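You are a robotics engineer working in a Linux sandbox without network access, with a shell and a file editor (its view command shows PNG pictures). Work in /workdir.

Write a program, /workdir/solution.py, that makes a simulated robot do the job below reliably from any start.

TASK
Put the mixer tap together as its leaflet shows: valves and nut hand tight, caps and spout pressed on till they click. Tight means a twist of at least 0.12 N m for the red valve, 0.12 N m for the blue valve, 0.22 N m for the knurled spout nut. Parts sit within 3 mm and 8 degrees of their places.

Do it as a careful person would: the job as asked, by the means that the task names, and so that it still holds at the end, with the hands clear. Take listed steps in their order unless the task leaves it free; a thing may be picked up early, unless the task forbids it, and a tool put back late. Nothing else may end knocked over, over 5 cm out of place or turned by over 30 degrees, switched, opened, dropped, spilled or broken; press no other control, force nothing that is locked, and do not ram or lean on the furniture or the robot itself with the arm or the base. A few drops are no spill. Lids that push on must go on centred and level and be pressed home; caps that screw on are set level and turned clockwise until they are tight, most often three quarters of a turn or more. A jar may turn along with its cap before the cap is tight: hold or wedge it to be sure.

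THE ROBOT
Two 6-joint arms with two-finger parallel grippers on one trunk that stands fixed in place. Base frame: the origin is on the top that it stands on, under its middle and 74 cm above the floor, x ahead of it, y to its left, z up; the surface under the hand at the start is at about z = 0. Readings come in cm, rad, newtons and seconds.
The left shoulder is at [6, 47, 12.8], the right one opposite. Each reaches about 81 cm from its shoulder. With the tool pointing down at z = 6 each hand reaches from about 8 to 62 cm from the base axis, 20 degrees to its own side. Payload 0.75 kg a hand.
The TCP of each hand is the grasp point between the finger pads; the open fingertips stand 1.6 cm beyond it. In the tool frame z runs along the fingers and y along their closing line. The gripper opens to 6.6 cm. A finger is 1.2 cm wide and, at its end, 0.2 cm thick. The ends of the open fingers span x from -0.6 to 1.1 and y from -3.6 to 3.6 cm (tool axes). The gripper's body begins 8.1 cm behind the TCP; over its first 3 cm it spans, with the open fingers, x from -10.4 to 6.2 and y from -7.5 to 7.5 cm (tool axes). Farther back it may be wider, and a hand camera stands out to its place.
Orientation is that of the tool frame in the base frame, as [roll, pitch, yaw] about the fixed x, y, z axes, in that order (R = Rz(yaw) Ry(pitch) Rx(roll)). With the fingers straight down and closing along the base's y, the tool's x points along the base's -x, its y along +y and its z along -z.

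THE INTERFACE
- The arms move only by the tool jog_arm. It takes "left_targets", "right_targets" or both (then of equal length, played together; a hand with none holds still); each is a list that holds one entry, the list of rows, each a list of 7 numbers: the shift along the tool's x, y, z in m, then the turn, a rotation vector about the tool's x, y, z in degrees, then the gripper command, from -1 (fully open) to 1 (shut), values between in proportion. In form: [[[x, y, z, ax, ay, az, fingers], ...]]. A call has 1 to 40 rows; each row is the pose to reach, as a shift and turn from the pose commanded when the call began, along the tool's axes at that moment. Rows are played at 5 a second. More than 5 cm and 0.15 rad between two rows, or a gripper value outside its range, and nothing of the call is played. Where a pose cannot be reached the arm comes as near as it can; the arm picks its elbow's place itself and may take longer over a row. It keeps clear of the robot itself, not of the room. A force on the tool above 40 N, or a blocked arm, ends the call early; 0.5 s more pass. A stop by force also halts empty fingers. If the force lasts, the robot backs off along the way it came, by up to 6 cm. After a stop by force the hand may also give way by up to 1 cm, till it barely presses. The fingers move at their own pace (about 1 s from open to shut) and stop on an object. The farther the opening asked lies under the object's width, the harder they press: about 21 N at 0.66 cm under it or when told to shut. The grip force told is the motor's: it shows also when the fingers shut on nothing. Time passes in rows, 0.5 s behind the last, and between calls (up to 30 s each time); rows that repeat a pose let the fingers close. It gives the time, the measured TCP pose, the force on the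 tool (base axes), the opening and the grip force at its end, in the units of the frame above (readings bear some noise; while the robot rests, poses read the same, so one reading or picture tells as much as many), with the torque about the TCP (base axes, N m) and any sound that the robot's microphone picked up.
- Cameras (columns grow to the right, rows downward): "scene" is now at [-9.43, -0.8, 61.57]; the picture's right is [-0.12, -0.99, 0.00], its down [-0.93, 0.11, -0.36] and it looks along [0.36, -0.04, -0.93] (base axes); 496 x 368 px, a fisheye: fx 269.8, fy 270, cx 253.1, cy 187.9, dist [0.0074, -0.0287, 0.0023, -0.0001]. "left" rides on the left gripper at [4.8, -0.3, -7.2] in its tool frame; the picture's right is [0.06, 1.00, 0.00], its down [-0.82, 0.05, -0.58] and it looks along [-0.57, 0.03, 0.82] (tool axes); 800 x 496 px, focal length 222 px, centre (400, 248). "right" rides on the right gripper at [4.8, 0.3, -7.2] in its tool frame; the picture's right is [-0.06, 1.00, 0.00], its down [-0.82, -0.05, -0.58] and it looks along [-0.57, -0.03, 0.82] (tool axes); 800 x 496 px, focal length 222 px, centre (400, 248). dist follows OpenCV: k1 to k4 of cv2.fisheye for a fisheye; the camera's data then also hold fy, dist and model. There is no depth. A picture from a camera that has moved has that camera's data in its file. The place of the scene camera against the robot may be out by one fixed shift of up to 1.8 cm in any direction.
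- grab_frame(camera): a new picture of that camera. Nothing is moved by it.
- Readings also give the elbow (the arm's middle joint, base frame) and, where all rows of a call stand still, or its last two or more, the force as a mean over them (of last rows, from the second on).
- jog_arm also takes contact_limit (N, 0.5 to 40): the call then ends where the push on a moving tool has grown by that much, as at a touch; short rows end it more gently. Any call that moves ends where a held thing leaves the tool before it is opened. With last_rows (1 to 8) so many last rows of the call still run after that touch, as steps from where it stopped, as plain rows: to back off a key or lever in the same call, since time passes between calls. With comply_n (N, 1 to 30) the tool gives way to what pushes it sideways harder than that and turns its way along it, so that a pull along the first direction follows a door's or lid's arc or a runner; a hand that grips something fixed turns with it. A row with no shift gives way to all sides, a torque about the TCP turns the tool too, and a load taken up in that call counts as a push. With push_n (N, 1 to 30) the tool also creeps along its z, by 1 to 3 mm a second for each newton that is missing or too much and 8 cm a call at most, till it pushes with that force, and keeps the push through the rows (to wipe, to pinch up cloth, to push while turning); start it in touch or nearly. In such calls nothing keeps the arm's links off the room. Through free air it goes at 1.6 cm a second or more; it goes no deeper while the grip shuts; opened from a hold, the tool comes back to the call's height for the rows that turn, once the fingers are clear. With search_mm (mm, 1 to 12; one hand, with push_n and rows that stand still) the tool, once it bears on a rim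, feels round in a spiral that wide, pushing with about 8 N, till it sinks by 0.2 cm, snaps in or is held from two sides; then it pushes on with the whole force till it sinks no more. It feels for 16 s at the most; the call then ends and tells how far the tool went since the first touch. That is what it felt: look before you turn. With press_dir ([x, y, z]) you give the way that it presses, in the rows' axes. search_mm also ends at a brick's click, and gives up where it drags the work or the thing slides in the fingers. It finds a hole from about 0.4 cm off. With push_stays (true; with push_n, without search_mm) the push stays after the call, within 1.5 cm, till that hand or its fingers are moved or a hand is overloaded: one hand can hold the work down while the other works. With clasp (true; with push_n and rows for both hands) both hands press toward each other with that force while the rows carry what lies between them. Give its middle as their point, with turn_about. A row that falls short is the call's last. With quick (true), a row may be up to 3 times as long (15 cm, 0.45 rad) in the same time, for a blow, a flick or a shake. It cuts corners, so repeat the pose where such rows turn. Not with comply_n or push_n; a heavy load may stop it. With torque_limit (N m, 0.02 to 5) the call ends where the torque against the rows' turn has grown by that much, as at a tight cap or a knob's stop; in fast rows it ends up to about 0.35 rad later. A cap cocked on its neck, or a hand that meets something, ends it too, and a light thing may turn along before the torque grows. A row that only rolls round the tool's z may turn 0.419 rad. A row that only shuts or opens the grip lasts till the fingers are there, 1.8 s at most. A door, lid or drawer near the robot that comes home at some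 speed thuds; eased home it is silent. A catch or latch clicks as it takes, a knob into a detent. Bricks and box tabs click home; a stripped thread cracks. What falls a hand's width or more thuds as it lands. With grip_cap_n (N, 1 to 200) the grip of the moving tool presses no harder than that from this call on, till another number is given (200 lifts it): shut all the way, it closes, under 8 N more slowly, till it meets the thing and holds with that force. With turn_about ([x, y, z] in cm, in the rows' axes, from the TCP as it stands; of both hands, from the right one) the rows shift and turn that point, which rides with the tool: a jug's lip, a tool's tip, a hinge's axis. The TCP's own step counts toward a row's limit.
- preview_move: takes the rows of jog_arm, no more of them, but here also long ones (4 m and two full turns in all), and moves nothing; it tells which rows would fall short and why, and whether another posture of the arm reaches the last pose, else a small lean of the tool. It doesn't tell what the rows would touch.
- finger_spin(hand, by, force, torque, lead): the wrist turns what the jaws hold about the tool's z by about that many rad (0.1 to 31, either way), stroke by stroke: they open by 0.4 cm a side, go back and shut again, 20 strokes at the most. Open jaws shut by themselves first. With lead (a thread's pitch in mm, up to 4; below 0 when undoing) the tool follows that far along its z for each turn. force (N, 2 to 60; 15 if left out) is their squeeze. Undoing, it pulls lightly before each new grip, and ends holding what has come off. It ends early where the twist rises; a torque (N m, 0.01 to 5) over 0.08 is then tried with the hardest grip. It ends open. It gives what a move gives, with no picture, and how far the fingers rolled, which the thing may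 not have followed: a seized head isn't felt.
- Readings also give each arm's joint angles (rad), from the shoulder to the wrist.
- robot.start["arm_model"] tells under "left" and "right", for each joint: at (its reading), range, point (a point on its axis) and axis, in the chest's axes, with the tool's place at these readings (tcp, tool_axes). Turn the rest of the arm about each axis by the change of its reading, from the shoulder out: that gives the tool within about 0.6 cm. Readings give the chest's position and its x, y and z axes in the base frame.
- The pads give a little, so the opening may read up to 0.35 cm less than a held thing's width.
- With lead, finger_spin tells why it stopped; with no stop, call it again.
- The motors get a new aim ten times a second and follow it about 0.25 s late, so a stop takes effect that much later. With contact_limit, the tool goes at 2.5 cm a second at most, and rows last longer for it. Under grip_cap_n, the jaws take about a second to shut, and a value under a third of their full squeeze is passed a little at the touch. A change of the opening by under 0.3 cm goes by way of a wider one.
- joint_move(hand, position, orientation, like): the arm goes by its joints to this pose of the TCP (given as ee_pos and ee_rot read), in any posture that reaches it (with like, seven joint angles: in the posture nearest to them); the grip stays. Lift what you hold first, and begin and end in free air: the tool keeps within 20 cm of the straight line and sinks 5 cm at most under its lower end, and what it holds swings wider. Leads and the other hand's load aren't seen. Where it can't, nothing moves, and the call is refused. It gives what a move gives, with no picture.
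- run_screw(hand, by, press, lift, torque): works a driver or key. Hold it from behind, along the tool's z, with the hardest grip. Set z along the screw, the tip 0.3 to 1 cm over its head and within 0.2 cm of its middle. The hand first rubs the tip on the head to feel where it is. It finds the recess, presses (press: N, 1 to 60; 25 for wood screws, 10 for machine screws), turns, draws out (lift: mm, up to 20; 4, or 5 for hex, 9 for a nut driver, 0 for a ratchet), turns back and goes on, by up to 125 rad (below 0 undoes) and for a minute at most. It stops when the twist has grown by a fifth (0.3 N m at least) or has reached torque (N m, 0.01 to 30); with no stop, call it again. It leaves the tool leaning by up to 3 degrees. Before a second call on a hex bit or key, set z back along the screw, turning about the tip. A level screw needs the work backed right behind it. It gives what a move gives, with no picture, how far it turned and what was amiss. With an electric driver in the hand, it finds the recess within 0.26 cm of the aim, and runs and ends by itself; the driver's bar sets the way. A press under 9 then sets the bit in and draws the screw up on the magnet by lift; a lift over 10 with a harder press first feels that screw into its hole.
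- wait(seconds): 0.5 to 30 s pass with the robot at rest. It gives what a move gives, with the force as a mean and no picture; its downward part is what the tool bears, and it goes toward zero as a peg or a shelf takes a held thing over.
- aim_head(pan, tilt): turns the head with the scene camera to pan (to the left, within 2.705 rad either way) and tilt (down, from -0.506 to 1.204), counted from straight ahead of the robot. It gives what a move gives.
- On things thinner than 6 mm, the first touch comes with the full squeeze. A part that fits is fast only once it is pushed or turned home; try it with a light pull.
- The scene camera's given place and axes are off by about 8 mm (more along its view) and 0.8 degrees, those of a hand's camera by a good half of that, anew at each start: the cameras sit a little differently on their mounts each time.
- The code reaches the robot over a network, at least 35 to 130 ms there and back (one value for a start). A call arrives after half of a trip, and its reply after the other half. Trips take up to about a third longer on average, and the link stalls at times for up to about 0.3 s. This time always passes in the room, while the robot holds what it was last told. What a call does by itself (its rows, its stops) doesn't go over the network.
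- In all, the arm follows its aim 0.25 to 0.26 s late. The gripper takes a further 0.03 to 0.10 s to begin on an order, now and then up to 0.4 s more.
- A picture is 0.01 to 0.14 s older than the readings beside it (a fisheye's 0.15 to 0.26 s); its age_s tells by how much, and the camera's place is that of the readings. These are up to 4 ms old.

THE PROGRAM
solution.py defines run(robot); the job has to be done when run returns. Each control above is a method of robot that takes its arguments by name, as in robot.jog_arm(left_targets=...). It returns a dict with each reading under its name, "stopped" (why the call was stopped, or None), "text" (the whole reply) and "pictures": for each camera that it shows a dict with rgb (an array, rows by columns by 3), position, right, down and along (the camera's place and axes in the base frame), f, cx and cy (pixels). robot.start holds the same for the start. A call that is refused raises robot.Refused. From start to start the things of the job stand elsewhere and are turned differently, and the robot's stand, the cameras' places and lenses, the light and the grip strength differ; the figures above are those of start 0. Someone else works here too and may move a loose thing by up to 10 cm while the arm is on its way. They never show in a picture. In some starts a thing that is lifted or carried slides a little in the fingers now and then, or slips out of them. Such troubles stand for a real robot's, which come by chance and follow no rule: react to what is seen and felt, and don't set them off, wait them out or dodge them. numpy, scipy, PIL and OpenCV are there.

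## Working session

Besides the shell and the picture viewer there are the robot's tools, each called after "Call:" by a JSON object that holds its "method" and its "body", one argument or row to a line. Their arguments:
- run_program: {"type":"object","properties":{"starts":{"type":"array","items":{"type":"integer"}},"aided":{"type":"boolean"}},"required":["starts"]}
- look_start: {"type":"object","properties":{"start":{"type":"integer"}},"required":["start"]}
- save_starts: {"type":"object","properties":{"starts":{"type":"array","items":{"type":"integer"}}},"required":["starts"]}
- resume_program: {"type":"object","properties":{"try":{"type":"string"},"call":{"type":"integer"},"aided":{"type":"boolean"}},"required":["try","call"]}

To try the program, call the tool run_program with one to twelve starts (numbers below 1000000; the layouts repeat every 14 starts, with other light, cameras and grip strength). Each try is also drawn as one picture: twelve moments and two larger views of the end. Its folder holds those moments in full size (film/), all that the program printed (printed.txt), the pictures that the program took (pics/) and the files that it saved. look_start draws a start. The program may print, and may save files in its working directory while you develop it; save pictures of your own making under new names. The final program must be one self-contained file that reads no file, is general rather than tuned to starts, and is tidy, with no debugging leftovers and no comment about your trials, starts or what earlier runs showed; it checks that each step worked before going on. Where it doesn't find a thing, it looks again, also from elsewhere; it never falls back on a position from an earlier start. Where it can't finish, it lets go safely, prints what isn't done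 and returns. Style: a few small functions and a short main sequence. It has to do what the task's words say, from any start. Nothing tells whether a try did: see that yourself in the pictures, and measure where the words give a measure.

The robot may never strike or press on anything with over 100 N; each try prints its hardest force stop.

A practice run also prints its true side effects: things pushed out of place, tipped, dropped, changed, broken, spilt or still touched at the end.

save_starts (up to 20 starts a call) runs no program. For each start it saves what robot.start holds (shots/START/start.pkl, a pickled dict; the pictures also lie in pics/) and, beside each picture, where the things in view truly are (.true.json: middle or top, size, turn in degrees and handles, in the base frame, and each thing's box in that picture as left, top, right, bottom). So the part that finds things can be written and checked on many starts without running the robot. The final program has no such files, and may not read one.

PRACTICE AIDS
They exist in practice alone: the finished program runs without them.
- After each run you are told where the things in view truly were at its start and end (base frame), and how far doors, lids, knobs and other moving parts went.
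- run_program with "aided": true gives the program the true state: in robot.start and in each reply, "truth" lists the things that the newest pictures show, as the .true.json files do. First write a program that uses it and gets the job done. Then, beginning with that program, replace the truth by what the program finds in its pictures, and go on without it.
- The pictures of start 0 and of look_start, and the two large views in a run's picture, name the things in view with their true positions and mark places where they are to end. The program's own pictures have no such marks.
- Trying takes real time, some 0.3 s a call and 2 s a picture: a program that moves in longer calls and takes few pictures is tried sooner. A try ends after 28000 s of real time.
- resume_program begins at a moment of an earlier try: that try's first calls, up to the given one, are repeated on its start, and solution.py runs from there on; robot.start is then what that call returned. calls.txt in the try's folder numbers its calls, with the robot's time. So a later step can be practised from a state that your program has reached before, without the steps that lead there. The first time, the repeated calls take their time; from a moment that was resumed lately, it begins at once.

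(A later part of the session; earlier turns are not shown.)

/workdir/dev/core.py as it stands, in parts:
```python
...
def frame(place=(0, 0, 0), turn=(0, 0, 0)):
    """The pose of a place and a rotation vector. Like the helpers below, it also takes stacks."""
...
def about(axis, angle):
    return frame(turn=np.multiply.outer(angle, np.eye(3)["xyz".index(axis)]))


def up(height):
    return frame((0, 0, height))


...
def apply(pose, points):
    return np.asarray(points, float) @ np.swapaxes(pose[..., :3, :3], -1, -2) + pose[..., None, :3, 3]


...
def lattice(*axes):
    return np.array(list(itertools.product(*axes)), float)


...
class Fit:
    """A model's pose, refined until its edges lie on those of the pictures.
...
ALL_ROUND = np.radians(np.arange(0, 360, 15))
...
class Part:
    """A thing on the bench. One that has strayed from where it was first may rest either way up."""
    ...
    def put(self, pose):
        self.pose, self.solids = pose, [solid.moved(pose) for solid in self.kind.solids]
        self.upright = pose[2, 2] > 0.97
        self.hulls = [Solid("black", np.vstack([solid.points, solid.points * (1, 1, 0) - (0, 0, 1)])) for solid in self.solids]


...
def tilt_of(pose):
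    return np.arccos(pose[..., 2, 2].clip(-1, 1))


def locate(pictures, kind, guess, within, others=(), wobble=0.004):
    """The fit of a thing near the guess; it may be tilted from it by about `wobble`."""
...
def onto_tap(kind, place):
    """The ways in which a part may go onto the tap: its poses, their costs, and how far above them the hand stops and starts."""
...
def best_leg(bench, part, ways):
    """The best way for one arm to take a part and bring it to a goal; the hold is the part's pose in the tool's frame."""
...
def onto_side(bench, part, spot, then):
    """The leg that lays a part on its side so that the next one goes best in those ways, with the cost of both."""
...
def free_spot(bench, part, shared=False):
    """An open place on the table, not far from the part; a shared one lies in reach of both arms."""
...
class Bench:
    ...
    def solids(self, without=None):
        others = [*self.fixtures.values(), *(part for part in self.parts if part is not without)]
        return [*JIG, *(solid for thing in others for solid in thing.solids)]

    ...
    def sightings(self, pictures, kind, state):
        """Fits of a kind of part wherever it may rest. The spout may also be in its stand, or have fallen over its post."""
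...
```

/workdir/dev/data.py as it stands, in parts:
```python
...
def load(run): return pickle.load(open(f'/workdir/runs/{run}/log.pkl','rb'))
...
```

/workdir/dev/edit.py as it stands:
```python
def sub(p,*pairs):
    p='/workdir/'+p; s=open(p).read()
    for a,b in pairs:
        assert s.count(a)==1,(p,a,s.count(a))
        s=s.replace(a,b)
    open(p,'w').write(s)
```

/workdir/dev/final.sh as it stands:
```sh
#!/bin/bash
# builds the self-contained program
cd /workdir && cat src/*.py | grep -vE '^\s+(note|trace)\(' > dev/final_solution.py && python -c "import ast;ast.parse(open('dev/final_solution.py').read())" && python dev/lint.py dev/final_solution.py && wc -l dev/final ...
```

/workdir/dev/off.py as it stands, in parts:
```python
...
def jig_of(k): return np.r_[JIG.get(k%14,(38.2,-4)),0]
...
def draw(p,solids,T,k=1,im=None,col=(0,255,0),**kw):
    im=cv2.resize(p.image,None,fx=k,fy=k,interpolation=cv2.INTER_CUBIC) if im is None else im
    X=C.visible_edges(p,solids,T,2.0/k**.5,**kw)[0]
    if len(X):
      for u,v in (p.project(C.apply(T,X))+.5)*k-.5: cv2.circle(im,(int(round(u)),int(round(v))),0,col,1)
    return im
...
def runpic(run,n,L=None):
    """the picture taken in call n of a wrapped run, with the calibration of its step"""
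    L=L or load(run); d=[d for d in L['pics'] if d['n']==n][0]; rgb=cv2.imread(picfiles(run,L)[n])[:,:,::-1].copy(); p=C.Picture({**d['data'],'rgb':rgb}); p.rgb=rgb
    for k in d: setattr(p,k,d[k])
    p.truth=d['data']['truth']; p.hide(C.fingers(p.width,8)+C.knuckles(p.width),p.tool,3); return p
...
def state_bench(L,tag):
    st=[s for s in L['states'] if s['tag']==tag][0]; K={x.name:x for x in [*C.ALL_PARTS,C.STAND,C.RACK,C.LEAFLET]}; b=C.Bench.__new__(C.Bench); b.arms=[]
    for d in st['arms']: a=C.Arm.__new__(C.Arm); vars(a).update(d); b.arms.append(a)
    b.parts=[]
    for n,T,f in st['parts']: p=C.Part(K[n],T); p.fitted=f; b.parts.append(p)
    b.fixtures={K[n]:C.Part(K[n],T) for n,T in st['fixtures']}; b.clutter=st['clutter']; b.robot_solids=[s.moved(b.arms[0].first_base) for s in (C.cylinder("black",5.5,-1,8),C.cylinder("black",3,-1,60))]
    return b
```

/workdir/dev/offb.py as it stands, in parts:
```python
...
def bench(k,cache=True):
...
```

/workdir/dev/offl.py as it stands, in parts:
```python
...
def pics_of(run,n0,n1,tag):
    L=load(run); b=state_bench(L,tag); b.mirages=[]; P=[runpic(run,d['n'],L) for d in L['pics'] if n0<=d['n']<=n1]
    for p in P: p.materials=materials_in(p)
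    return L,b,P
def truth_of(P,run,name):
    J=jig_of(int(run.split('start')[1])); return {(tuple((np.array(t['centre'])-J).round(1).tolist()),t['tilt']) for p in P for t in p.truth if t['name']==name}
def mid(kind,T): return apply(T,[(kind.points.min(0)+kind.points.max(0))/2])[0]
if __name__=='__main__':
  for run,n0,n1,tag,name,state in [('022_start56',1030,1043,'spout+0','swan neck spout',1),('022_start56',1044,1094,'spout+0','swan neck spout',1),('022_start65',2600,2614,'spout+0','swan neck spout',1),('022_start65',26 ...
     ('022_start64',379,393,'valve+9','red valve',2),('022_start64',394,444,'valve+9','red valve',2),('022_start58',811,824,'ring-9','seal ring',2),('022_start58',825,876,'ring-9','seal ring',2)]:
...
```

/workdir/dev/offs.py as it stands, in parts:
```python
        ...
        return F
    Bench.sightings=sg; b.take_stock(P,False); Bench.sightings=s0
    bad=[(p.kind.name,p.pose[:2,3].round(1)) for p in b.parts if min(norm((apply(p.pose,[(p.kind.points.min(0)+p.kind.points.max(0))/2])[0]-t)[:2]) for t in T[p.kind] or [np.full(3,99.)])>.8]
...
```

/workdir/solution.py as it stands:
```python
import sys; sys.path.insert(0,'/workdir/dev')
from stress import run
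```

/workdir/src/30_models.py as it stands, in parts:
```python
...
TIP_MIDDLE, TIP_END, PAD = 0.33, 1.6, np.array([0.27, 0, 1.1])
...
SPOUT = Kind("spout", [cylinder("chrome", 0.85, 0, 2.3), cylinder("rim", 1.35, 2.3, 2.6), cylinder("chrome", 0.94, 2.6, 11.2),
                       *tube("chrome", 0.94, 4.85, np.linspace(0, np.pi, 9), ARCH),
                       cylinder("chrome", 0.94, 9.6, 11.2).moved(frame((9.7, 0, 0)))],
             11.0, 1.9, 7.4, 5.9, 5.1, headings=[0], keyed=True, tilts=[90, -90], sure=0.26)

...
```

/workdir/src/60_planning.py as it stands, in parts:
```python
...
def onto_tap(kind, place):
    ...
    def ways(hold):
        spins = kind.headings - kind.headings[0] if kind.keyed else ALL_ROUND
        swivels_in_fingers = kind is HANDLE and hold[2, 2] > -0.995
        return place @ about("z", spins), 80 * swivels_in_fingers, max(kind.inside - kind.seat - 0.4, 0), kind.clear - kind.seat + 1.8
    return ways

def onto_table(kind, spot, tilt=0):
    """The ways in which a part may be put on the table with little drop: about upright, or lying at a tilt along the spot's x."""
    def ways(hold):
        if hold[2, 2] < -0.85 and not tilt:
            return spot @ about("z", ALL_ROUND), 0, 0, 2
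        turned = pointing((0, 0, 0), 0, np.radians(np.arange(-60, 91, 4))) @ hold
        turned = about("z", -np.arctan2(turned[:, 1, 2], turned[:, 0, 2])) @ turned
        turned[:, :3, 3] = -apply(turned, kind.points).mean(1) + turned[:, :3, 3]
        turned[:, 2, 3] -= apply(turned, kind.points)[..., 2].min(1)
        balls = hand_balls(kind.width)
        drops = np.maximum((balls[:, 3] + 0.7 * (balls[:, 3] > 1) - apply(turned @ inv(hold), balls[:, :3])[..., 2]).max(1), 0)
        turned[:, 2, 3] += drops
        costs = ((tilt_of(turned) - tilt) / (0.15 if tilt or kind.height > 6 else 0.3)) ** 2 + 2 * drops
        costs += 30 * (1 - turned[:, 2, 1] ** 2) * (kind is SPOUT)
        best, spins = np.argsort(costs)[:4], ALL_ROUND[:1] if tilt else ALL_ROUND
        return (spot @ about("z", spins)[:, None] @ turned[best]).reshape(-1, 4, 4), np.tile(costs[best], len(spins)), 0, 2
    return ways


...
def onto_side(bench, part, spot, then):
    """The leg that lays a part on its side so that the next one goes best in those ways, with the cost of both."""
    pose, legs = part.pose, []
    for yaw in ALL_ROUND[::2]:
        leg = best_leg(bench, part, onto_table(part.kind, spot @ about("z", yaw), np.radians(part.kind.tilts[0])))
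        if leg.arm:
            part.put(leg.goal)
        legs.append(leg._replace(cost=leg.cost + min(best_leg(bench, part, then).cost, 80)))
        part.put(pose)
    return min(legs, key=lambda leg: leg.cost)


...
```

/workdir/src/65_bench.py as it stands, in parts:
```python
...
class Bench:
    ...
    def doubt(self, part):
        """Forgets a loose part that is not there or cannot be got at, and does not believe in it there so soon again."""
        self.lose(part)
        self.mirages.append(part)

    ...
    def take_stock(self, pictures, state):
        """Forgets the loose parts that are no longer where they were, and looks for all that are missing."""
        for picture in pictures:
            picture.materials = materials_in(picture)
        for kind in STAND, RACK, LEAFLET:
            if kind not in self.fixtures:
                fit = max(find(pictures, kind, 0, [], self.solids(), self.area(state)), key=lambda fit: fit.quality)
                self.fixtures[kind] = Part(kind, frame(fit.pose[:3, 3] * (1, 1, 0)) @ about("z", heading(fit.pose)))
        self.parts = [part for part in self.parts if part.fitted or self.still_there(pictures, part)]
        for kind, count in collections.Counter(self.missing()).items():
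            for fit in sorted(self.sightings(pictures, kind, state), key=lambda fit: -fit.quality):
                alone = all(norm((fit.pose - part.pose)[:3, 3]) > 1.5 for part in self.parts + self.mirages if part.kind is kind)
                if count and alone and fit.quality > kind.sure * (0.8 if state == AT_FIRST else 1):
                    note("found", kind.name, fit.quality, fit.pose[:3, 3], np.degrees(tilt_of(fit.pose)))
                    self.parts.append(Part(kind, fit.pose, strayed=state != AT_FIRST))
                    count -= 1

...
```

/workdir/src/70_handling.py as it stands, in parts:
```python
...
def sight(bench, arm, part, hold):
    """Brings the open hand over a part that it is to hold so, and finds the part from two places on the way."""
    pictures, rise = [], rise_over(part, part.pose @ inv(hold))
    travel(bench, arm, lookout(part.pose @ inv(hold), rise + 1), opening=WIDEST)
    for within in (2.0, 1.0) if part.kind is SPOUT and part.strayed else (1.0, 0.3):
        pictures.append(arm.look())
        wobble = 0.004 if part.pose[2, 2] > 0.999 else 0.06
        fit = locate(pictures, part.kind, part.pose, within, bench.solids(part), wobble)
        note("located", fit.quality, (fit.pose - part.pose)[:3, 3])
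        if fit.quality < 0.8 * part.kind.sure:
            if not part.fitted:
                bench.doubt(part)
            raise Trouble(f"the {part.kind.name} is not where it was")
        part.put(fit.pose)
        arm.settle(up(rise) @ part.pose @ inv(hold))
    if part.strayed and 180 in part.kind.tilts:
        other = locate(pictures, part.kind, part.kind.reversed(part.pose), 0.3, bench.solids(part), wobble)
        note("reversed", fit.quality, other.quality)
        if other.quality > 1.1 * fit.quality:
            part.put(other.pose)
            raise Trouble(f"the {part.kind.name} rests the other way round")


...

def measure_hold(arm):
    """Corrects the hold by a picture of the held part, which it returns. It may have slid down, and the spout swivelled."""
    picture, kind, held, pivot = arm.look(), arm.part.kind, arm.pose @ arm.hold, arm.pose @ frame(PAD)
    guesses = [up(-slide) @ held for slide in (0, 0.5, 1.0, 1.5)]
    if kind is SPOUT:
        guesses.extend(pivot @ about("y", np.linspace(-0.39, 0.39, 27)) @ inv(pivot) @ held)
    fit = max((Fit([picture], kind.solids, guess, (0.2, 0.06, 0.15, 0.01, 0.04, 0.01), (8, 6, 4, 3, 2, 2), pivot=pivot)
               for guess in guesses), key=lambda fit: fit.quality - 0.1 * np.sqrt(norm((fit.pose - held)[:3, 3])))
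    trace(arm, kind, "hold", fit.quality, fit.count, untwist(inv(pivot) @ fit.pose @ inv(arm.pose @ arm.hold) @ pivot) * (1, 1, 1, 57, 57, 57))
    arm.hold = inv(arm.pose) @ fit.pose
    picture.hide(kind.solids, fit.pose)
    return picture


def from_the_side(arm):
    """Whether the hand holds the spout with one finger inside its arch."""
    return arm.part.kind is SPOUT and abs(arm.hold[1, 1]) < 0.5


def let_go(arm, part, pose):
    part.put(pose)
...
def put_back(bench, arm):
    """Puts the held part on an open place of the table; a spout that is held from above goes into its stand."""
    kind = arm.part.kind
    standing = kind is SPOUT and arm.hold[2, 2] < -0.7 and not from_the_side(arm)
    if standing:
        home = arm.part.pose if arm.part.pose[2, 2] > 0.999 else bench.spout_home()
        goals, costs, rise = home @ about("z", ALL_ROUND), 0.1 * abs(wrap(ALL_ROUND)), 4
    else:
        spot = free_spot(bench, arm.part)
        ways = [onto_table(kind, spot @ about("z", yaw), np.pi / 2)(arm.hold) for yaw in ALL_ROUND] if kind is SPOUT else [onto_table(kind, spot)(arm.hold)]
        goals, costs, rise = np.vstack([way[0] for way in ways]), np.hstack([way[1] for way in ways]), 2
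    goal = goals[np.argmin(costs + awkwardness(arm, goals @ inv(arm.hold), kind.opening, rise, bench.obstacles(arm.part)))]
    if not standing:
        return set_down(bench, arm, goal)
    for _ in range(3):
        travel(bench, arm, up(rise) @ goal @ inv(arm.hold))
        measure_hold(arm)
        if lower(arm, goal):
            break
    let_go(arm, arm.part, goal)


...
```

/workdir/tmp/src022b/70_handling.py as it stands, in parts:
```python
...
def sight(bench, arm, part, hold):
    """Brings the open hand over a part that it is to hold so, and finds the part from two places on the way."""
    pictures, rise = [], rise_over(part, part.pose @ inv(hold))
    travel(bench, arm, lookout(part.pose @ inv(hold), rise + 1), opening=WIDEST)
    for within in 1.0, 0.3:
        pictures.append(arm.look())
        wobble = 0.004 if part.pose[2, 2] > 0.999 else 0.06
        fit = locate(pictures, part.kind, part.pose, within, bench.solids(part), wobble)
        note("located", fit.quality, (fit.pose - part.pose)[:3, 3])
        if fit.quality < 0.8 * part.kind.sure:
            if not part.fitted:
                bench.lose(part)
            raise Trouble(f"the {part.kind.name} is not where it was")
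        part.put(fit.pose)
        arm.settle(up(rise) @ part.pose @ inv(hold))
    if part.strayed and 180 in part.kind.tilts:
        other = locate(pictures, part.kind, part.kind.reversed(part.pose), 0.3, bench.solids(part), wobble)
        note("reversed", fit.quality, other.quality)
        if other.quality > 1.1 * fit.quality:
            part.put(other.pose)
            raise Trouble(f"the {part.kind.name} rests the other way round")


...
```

View /workdir/tmp/q.png

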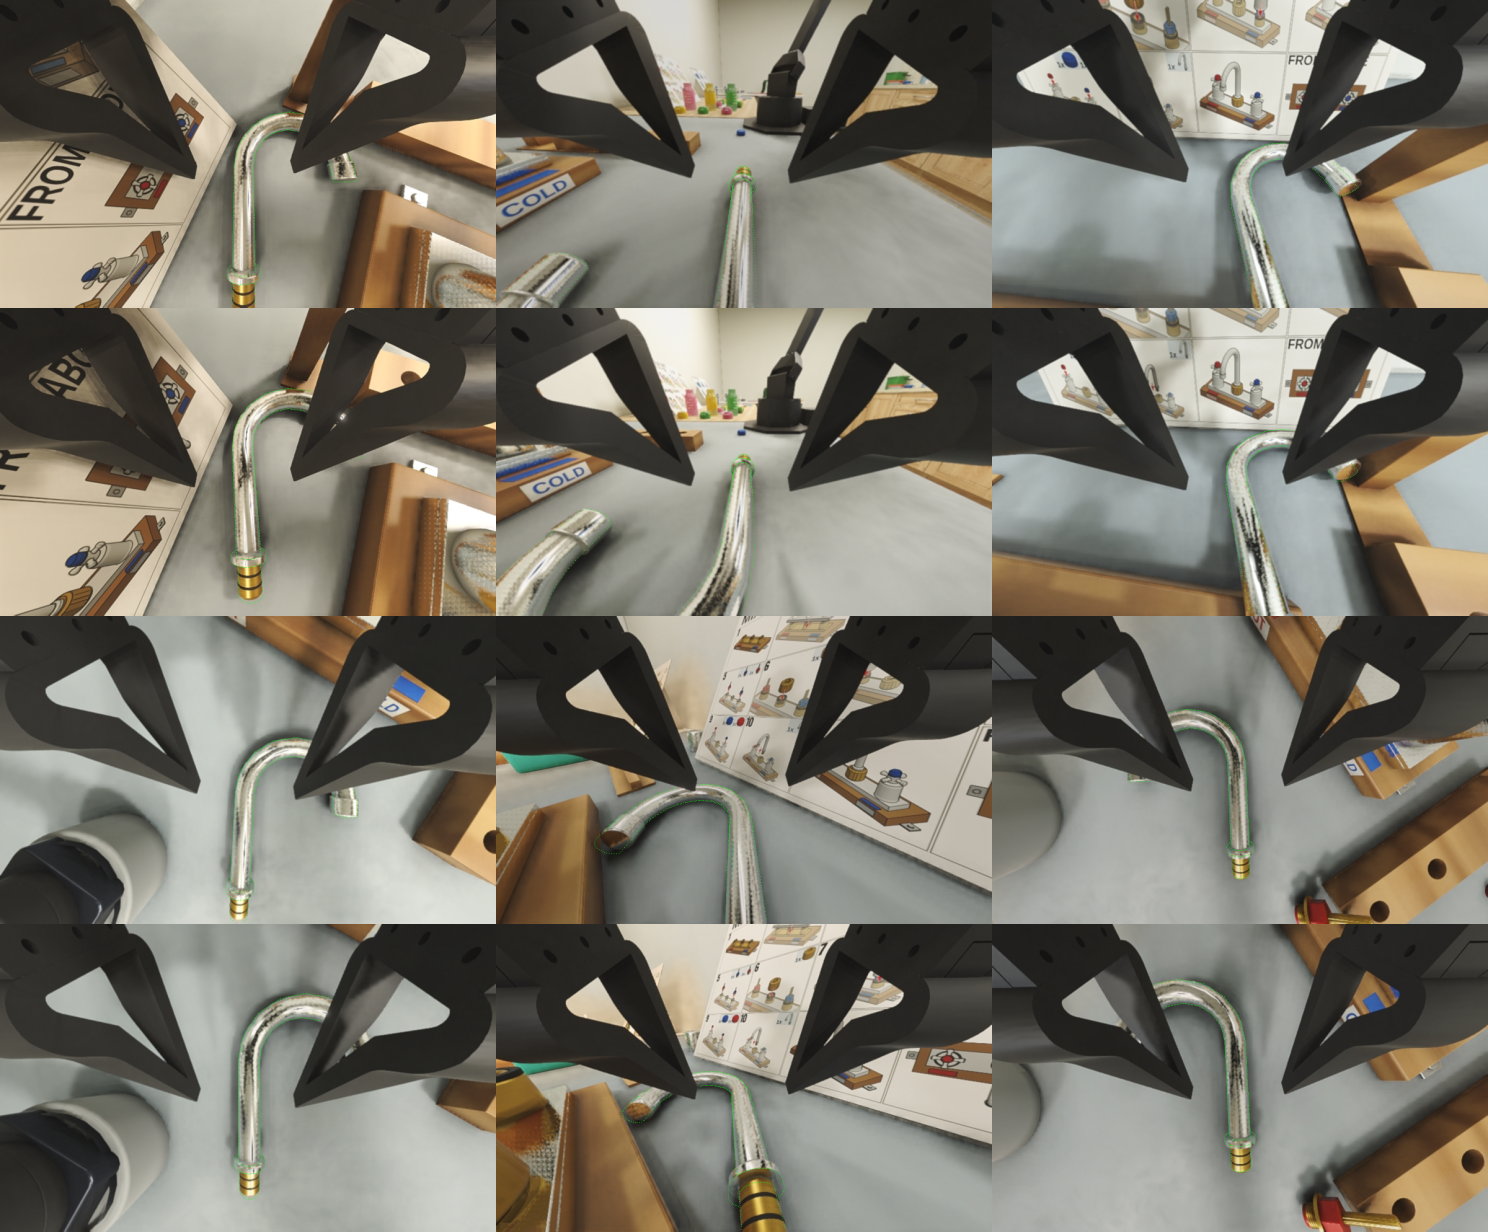

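```bash
cd /workdir/dev; export OMP_NUM_THREADS=1 OPENBLAS_NUM_THREADS=1; python - <<'E'
from edit import sub
sub('src/30_models.py',('tilts=[90, -90], sure=0.26','tilts=[92, -92], sure=0.26'))
sub('src/70_handling.py',
('''    for within in (2.0, 1.0) if part.kind is SPOUT and part.strayed else (1.0, 0.3):
''','''    for within in 1.0, 0.3:
'''),
('''        fit = locate(pictures, part.kind, part.pose, within, bench.solids(part), wobble)
''','''        starts = [(np.zeros(3), within)]
        if part.kind is SPOUT and not part.upright:
            starts += [(shift, 0.25) for shift in lattice(*[np.linspace(-1.2, 1.2, 5)] * 2, [0])]
        fit = max((locate(pictures, part.kind, frame(shift) @ part.pose, span, bench.solids(part), wobble) for shift, span in starts),
                  key=lambda fit: fit.quality)
'''))
E
cd ..; ./build.sh; cd dev; cat > offq.py <<'E'
from offl import *
ims=[]
for s,n in (55,995),(55,1029),(64,3213),(54,1094),(62,985),(63,1189):
    run=f'022_start{s}'; L=load(run); J=jig_of(s); p=runpic(run,n,L); t=[t for t in p.truth if 'swan' in t['name']][0]; c=np.array(t['centre'])-J; pivot=p.tool@frame(PAD)
    R=[]
    for sw in np.linspace(-.2,.2,9):
      for dz in np.linspace(-1.5,1.5,7):
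        yaw=np.radians(t['yaw']+270); g=frame(pivot[:3,3])@about('z',yaw)@about('x',sw)@up(-8.5+dz)
        f=Fit([p],SPOUT.solids,g,(.2,.06,.15,.01,.04,.01),(8,6,4,3,2,2),pivot=pivot); R.append(f)
    R.sort(key=lambda f:-f.quality); print(s,n,'true tilt',t['tilt'],'lean %.0f'%np.degrees(tilt_of(about('x',np.pi)@p.tool)))
    for f in R[:4]: print('    q%.2f'%f.quality,mid(SPOUT,f.pose)-c,'tilt %.1f'%np.degrees(tilt_of(f.pose)),'pad at',apply(inv(f.pose),[pivot[:3,3]])[0])
    ims.append(cv2.resize(draw(p,SPOUT.solids,R[0].pose,1)[::-1,::-1],None,fx=.62,fy=.62,interpolation=cv2.INTER_AREA))
cv2.imwrite('/workdir/tmp/q.png',np.vstack([np.hstack(ims[:3]),np.hstack(ims[3:6])])[:,:,::-1])
E
timeout 500 python -u offq.py
```

```text
1693 dev/core.py
55 995 true tilt 6 lean 58
    q0.37 [ 0.06 -0.08 -0.01] tilt 6.1 pad at [ 0.1  -0.03  8.29]
    q0.36 [ 0.06 -0.08 -0.01] tilt 6.1 pad at [ 0.1  -0.03  8.29]
    q0.34 [ 0.05 -0.1   0.15] tilt 6.5 pad at [ 0.09 -0.02  8.1 ]
    q0.34 [ 0.06 -0.01  0.2 ] tilt 5.8 pad at [0.1  0.07 8.07]
55 1029 true tilt 6 lean 60
    q0.35 [-0.04 -0.09  0.12] tilt 5.7 pad at [0.09 0.06 8.17]
    q0.35 [-0.05 -0.12  0.13] tilt 6.3 pad at [0.08 0.02 8.14]
    q0.34 [-0.04 -0.1   0.03] tilt 6.0 pad at [0.09 0.01 8.25]
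    q0.31 [-0.04 -0.15 -0.02] tilt 6.6 pad at [ 0.08 -0.05  8.31]
64 3213 true tilt 1 lean 57
    q0.39 [0.05 0.21 0.02] tilt 4.1 pad at [ 0.08 -0.06  7.44]
    q0.38 [0.05 0.26 0.44] tilt 4.9 pad at [ 0.07 -0.07  7.01]
    q0.38 [ 0.05  0.2  -0.05] tilt 2.4 pad at [ 0.07 -0.04  7.51]
    q0.38 [0.07 0.27 0.13] tilt 2.4 pad at [0.1  0.12 7.3 ]
54 1094 true tilt 1 lean 56
    q0.38 [0.04 0.23 0.1 ] tilt 5.4 pad at [ 0.11 -0.04  8.57]
    q0.37 [0.03 0.26 0.42] tilt 4.2 pad at [ 0.1  -0.03  8.24]
    q0.35 [0.01 0.31 0.08] tilt 1.8 pad at [0.09 0.06 8.62]
    q0.35 [0.02 0.31 0.08] tilt 2.1 pad at [0.09 0.04 8.63]
62 985 true tilt 0 lean 56
    q0.36 [-0.07 -0.21  0.08] tilt 3.1 pad at [0.1  0.13 8.54]
    q0.35 [-0.07 -0.23  0.11] tilt 0.9 pad at [0.1  0.11 8.47]
    q0.34 [-0.09 -0.43  0.15] tilt 1.8 pad at [ 0.09 -0.08  8.43]
    q0.33 [-0.09 -0.39  0.08] tilt 5.6 pad at [ 0.08 -0.05  8.52]
63 1189 true tilt 2 lean 58
    q0.35 [0.16 0.12 0.47] tilt 1.6 pad at [0.05 0.07 8.14]
    q0.34 [ 0.14 -0.02  0.61] tilt 3.2 pad at [ 0.03 -0.05  7.99]
    q0.33 [ 0.17 -0.02  1.  ] tilt 3.2 pad at [0.07 0.02 7.61]
    q0.33 [0.17 0.09 0.14] tilt 1.4 pad at [0.06 0.   8.51]
```

View /workdir/tmp/q.png

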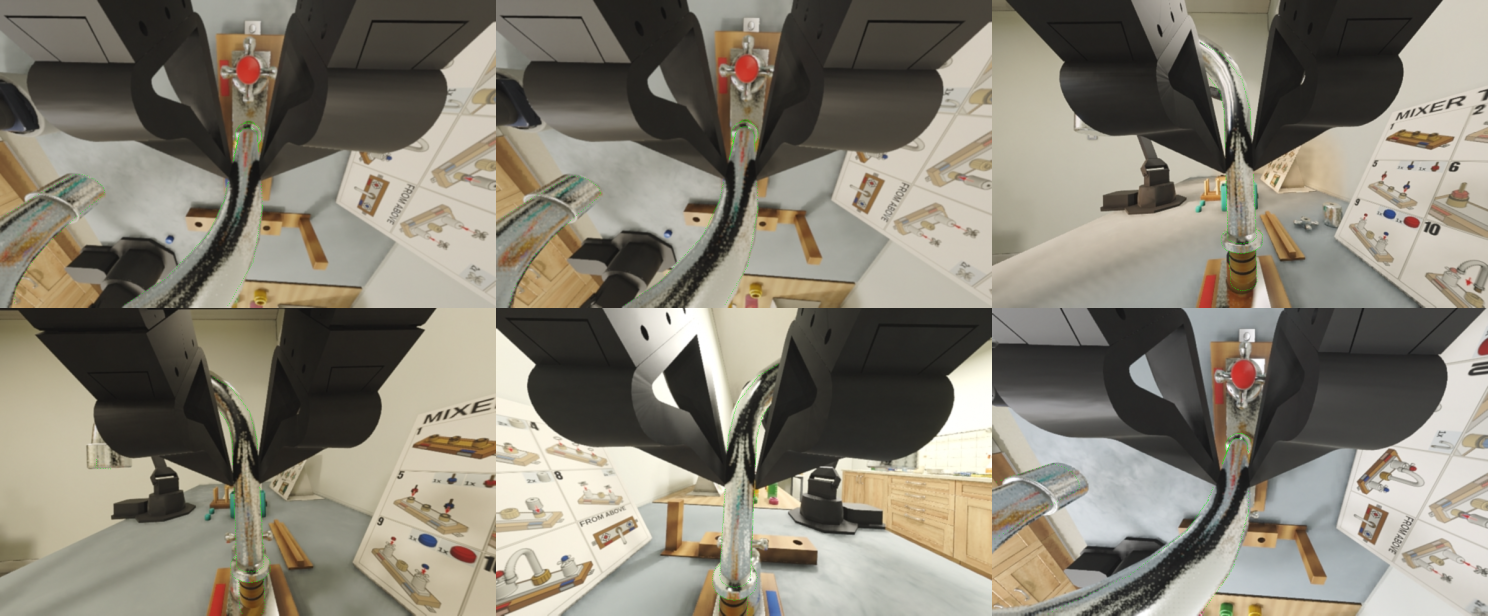

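```bash
cd /workdir/dev; export OMP_NUM_THREADS=1 OPENBLAS_NUM_THREADS=1; python - <<'E'
from edit import sub
sub('src/70_handling.py',
('''def measure_hold(arm):''','''def from_the_side(arm):
    """Whether the hand holds the spout with one finger inside its arch."""
    return arm.part.kind is SPOUT and abs(arm.hold[1, 1]) < 0.5


def measure_hold(arm):'''),
('''    return picture


def from_the_side(arm):
    """Whether the hand holds the spout with one finger inside its arch."""
    return arm.part.kind is SPOUT and abs(arm.hold[1, 1]) < 0.5
''','''    return picture
'''),
('''        guesses.extend(pivot @ about("y", np.linspace(-0.39, 0.39, 27)) @ inv(pivot) @ held)
''','''        for slide in (-1, -0.5, 0, 0.5, 1) if from_the_side(arm) else [0]:
            guesses.extend(pivot @ about("y", np.linspace(-0.39, 0.39, 27)) @ inv(pivot) @ held @ up(slide))
'''))
E
cd ..; ./build.sh; cd dev; cat > offq.py <<'E'
from offl import *
def show(l): return '%s%.1f tilt%.0f plane%.2f at %s grip%s'%(l.arm.name[0],l.cost,np.degrees(tilt_of(l.goal)),l.goal[2,1],l.goal[:3,3].round(),apply(inv(l.hold),[PAD])[0].round(1)) if l.arm else 'none'
for s,n0,n1 in (56,1030,1043),(65,2600,2614),(57,996,1009),(60,946,959),(55,948,961),(62,937,950):
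    run=f'022_start{s}'; L,b,P=pics_of(run,n0,n1,'spout+0'); b.parts=[p for p in b.parts if p.kind is not SPOUT]
    for a in b.arms: a.failures=[]
    f=max(b.sightings(P,SPOUT,1),key=lambda f:f.quality); part=Part(SPOUT,f.pose,True); b.parts.append(part); t0=time.time()
    ways=onto_tap(SPOUT,frame((0,0,5.1))@about('z',np.pi)); print(s,'q%.2f'%f.quality,mid(SPOUT,f.pose),truth_of(P,run,'swan neck spout'))
    l=best_leg(b,part,ways); print('    tap',show(l))
    l=onto_side(b,part,free_spot(b,part),ways); print('    side',show(l),'%.0fs'%(time.time()-t0))
    if l.arm: part.put(l.goal); print('    then',show(best_leg(b,part,ways)))
E
timeout 560 python -u offq.py
```

```text
1694 dev/core.py
56 q0.40 [ 15.76 -21.79   6.61] {((15.7, -21.9, 6.6), 99)}
    tap none
    side r110.3 tilt92 plane-0.03 at [-27. -22.  11.] grip[ 0.  -0.   8.5] 3s
    then none
65 q0.42 [ 14.9  -22.22   6.75] {((14.9, -22.4, 6.7), 93)}
    tap none
    side r110.5 tilt94 plane0.01 at [-17.  -3.  11.] grip[ 0.  -0.   8.5] 4s
    then none
57 q0.40 [ 23.91 -38.65   1.05] {((23.9, -38.7, 1.2), 92)}
    tap r0.7 tilt0 plane0.00 at [0. 0. 5.] grip[ 8.3 -0.  14.6]
    side r0.6 tilt92 plane1.00 at [-10.  -7.   1.] grip[ 8.3 -0.  14.6] 15s
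    then r0.2 tilt0 plane0.00 at [0. 0. 5.] grip[ 4.8 -0.  16.1]
60 q0.50 [ 27.65 -34.15   1.16] {((27.5, -34.2, 1.2), 92)}
    tap r1.1 tilt0 plane0.00 at [0. 0. 5.] grip[ 8.3 -0.  14.6]
    side r1.1 tilt92 plane1.00 at [-11.  -6.   1.] grip[ 4.8  0.  16. ] 15s
    then r0.2 tilt0 plane0.00 at [0. 0. 5.] grip[ 4.9 -0.  16. ]
55 q0.46 [ 11.87 -10.99   1.02] {((11.8, -11.1, 1.2), 92)}
    tap none
    side r9.2 tilt91 plane-1.00 at [-23. -14.   1.] grip[ 8.3 -0.  14.6] 15s
    then l0.3 tilt0 plane0.00 at [0. 0. 5.] grip[ 1.4  0.  14.6]
62 q0.31 [ 11.19 -15.53   1.34] {((11.3, -15.4, 2.4), 101)}
    tap r0.8 tilt0 plane0.00 at [0. 0. 5.] grip[ 8.3 -0.  14.6]
    side r0.9 tilt92 plane1.00 at [-17.   3.   2.] grip[ 8.3 -0.  14.6] 19s
    then r0.1 tilt0 plane0.00 at [0. 0. 5.] grip[ 1.4 -0.  14.6]
```

```bash
cd /workdir/dev; export OMP_NUM_THREADS=1 OPENBLAS_NUM_THREADS=1; python - <<'E'
from edit import sub
sub('src/60_planning.py',
('''        return place @ about("z", spins), 80 * swivels_in_fingers, max(''','''        leverage = abs(apply(inv(hold), [PAD])[0, 0]) * (kind is SPOUT)
        return place @ about("z", spins), 80 * swivels_in_fingers + 20 * leverage, max('''),
('''def onto_table(kind, spot, tilt=0):
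    """The ways in which a part may be put on the table with little drop: about upright, or lying at a tilt along the spot's x."""
''','''def onto_table(kind, spot, tilt=0, spins=ALL_ROUND):
    """The ways in which a part may be put on the table with little drop, about upright or lying at a tilt."""
'''),
('return spot @ about("z", ALL_ROUND), 0, 0, 2','return spot @ about("z", spins), 0, 0, 2'),
('best, spins = np.argsort(costs)[:4], ALL_ROUND[:1] if tilt else ALL_ROUND','best = np.argsort(costs)[:4]'),
('onto_table(part.kind, spot @ about("z", yaw), np.radians(part.kind.tilts[0]))','onto_table(part.kind, spot, np.radians(part.kind.tilts[0]), np.array([yaw]))'))
sub('src/70_handling.py',
('''        spot = free_spot(bench, arm.part)
        ways = [onto_table(kind, spot @ about("z", yaw), np.pi / 2)(arm.hold) for yaw in ALL_ROUND] if kind is SPOUT else [onto_table(kind, spot)(arm.hold)]
        goals, costs, rise = np.vstack([way[0] for way in ways]), np.hstack([way[1] for way in ways]), 2
''','''        goals, costs, _, rise = onto_table(kind, free_spot(bench, arm.part), np.pi / 2 * (kind is SPOUT))(arm.hold)
'''))
sub('src/65_bench.py',
('''                alone = all(norm((fit.pose - part.pose)[:3, 3]) > 1.5 for part in self.parts + self.mirages if part.kind is kind)
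                if count and alone and fit.quality''','''                known, doubts = (sum(norm((fit.pose - part.pose)[:3, 3]) < 1.5 for part in parts if part.kind is kind)
                                 for parts in (self.parts, self.mirages))
                if count and not known and doubts < 2 and fit.quality'''),
('''cannot be got at, and does not believe in it there so soon again."""''','''cannot be got at; after a second time it is sought elsewhere first."""'''))
E
cd ..; ./build.sh; cd dev; sed -i 's/b=C.Bench.__new__(C.Bench); b.arms=\[\]/b=C.Bench.__new__(C.Bench); b.arms=[]; b.mirages=[]/' off.py; sed -i 's/b.take_stock(P,False)/b.take_stock(P,0)/' offs.py; cat offp2.py; (timeout 540 python -u offs.py 022_start54 022_start55 022_start56 022_start57 022_start58 022_start59 021_start52 > ../tmp/s1.txt 2>&1 &) ; timeout 540 python -u offs.py 022_start60 022_start61 022_start62 022_start63 022_start64 022_start65 021_start53; sleep 5; cat ../tmp/s1.txt
```

```text
1694 dev/core.py
"""offline: the planner over all steps, from wrapped runs"""
from off import *
from core import *
C.note=lambda *a:None
for run in sys.argv[1:]:
    L=load(run); b=state_bench(L,'plate+0'); out=[]; t0=time.time()
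    for a in b.arms: a.failures=[]
    for kind,y in STEPS:
        place=frame((0,y,kind.seat))@about('z',np.pi*(kind is SPOUT))
        def show(l): return '%s%.0f/%.0f'%(l.arm.name[0],l.cost,np.degrees(tilt_of(about('x',np.pi)@l.hold))) if l.arm else 'none'
        def shift(part,shared=False):
            leg=best_leg(b,part,onto_table(part.kind,free_spot(b,part,shared)))
            s='>%s%s'%(show(leg),leg.goal[:2,3].round() if leg.arm else part.pose[:2,3].round())
            if leg.arm: part.put(leg.goal)
            return s
        s=''
        if kind is PLATE:
            for part in [p for p in b.parts if p.kind is not RING and 1<p.pose[2,3]<1.7]: s+=shift(part)+' '
        ch=[(best_leg(b,p,onto_tap(kind,place)),p) for p in b.parts if p.kind is kind and not p.fitted]
        if not ch: out.append('MISSING'); continue
        leg,part=min(ch,key=lambda c:c[0].cost)
        s+=show(leg)
        if leg.cost>60 and kind is not SPOUT: s+=str(part.pose[:2,3].round())+shift(part,True); leg=best_leg(b,part,onto_tap(kind,place)); s+=' '+show(leg)
        if leg.arm:
            V=np.array(inspection_views(leg,max(kind.seat+THREAD*(kind in TIGHT)+kind.height,LIP+.8)+3.3)); top=apply(leg.goal,[(0,0,kind.height)])[0]; top[2]=max(top[2],LIP)
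            cam=V@leg.arm.mount; loc=(inv(cam)@np.r_[top,1])[:,:3]; px=loc[:,:2]/loc[:,2:]*222
            gap=clearance(b.obstacles(part),*leg.arm.balls(leg.arm.joints_for(V),6.6)).min()
            if not leg.arm.reaches(V).all() or abs(px[:,1]).max()>205 or gap<1: s+='!V'+str(leg.arm.reaches(V).astype(int))+str(px[:,1].round())+'%.1f'%gap
        part.put(leg.goal if leg.arm else place); part.fitted=True; out.append(kind.name[-3:]+':'+s)
    print(run,*out,'%.0fs'%(time.time()-t0),flush=True)
022_start60 68s missing [] wrong [] fixtures [0.05 0.   0.08] plate 0.18/0.29
022_start61 59s missing [] wrong [] fixtures [0.04 0.01 0.13] plate 0.21/0.14 handle 0.34/0.24
022_start62 67s missing [] wrong [] fixtures [0.02 0.   0.09] plate 0.17/0.17 handle 0.32/0.22 seat 0.38/0.27
022_start63 57s missing [] wrong [] fixtures [0.04 0.   0.13] plate 0.20/0.14
022_start64 65s missing [] wrong [] fixtures [0.02 0.07 0.58] plate 0.19/0.19 handle 0.26/0.19 shroud 0.25/0.20
022_start65 75s missing [] wrong [] fixtures [0.01 0.   0.88]
021_start53 65s missing [] wrong [] fixtures [0.01 0.   0.06]
022_start54 65s missing [] wrong [] fixtures [0.02 0.   0.21] plate 0.16/0.15
022_start55 55s missing [] wrong [('spout', array([  5. , -22.5]))] fixtures [0.02 0.   0.03] plate 0.19/0.16 spout 0.00/0.33
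022_start56 66s missing [] wrong [('spout', array([  5. , -22.4]))] fixtures [0.06 0.   0.32] spout 0.00/0.35 seat 0.38/0.30
022_start57 60s missing [] wrong [] fixtures [0.02 0.   0.01]
022_start58 64s missing [] wrong [] fixtures [0.01 0.   0.01] cap 0.23/0.23
022_start59 62s missing [] wrong [] fixtures [0.02 0.   0.13] plate 0.14/0.13 valve 0.13/0.13
021_start52 60s missing [] wrong [] fixtures [0.03 0.   0.06] seat 0.35/0.28
```

```bash
cd /workdir/dev; export OMP_NUM_THREADS=1 OPENBLAS_NUM_THREADS=1; timeout 300 python -u offp2.py 022_start54 022_start57 | cut -c1-330; cd ..; dev/final.sh && cp dev/final_solution.py solution.py && cp -r src tmp/src023 && grep -nE "open\(|import |sys\.|truth" solution.py | head -20; awk 'length>135' solution.py | wc -l; df -h /workdir | tail -1
```

```text
022_start54 ate:r1/0 eat:l3/18 eat:r2/18 ter:r1/0 ing:l5/0 ing:l11/10 ing:none[ 9. 18.]>l11/0[-12.   2.] r1/0 lve:l0/0 lve:r0/0 nut:r1/0 oud:l0/0 oud:r1/0 dle:l1/0 dle:none[-2. 26.]>l0/0[-13.   6.] r1/0 cap:r3/20 cap:r0/0 out:r1/10 6s
022_start57 ate:>r0/0[-23.   0.] r1/0 eat:l2/10 eat:l9/30 ter:l3/18 ing:l12/0 ing:l14/10 ing:none[ 9. 19.]>l16/0[-12.   3.] r1/0 lve:l1/0 lve:r3/26 nut:r1/0 oud:l1/0 oud:none[ 0. 23.]>l0/0[-13.   3.] r0/0 dle:l1/0 dle:r82/10[-12.  13.]>l0/0[-15.   7.] r1/0 cap:r3/20 cap:r1/0 out:r2/10 6s
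1672 dev/final_solution.py
2:import collections
3:import copy
4:import itertools
6:import cv2
7:import numpy as np
8:from numpy.linalg import inv, norm
9:from scipy import ndimage
10:from scipy.optimize import least_squares
11:from scipy.spatial import ConvexHull
12:from scipy.spatial.transform import Rotation
5
/dev/vda        252G  9.1G   73G  12% /
```

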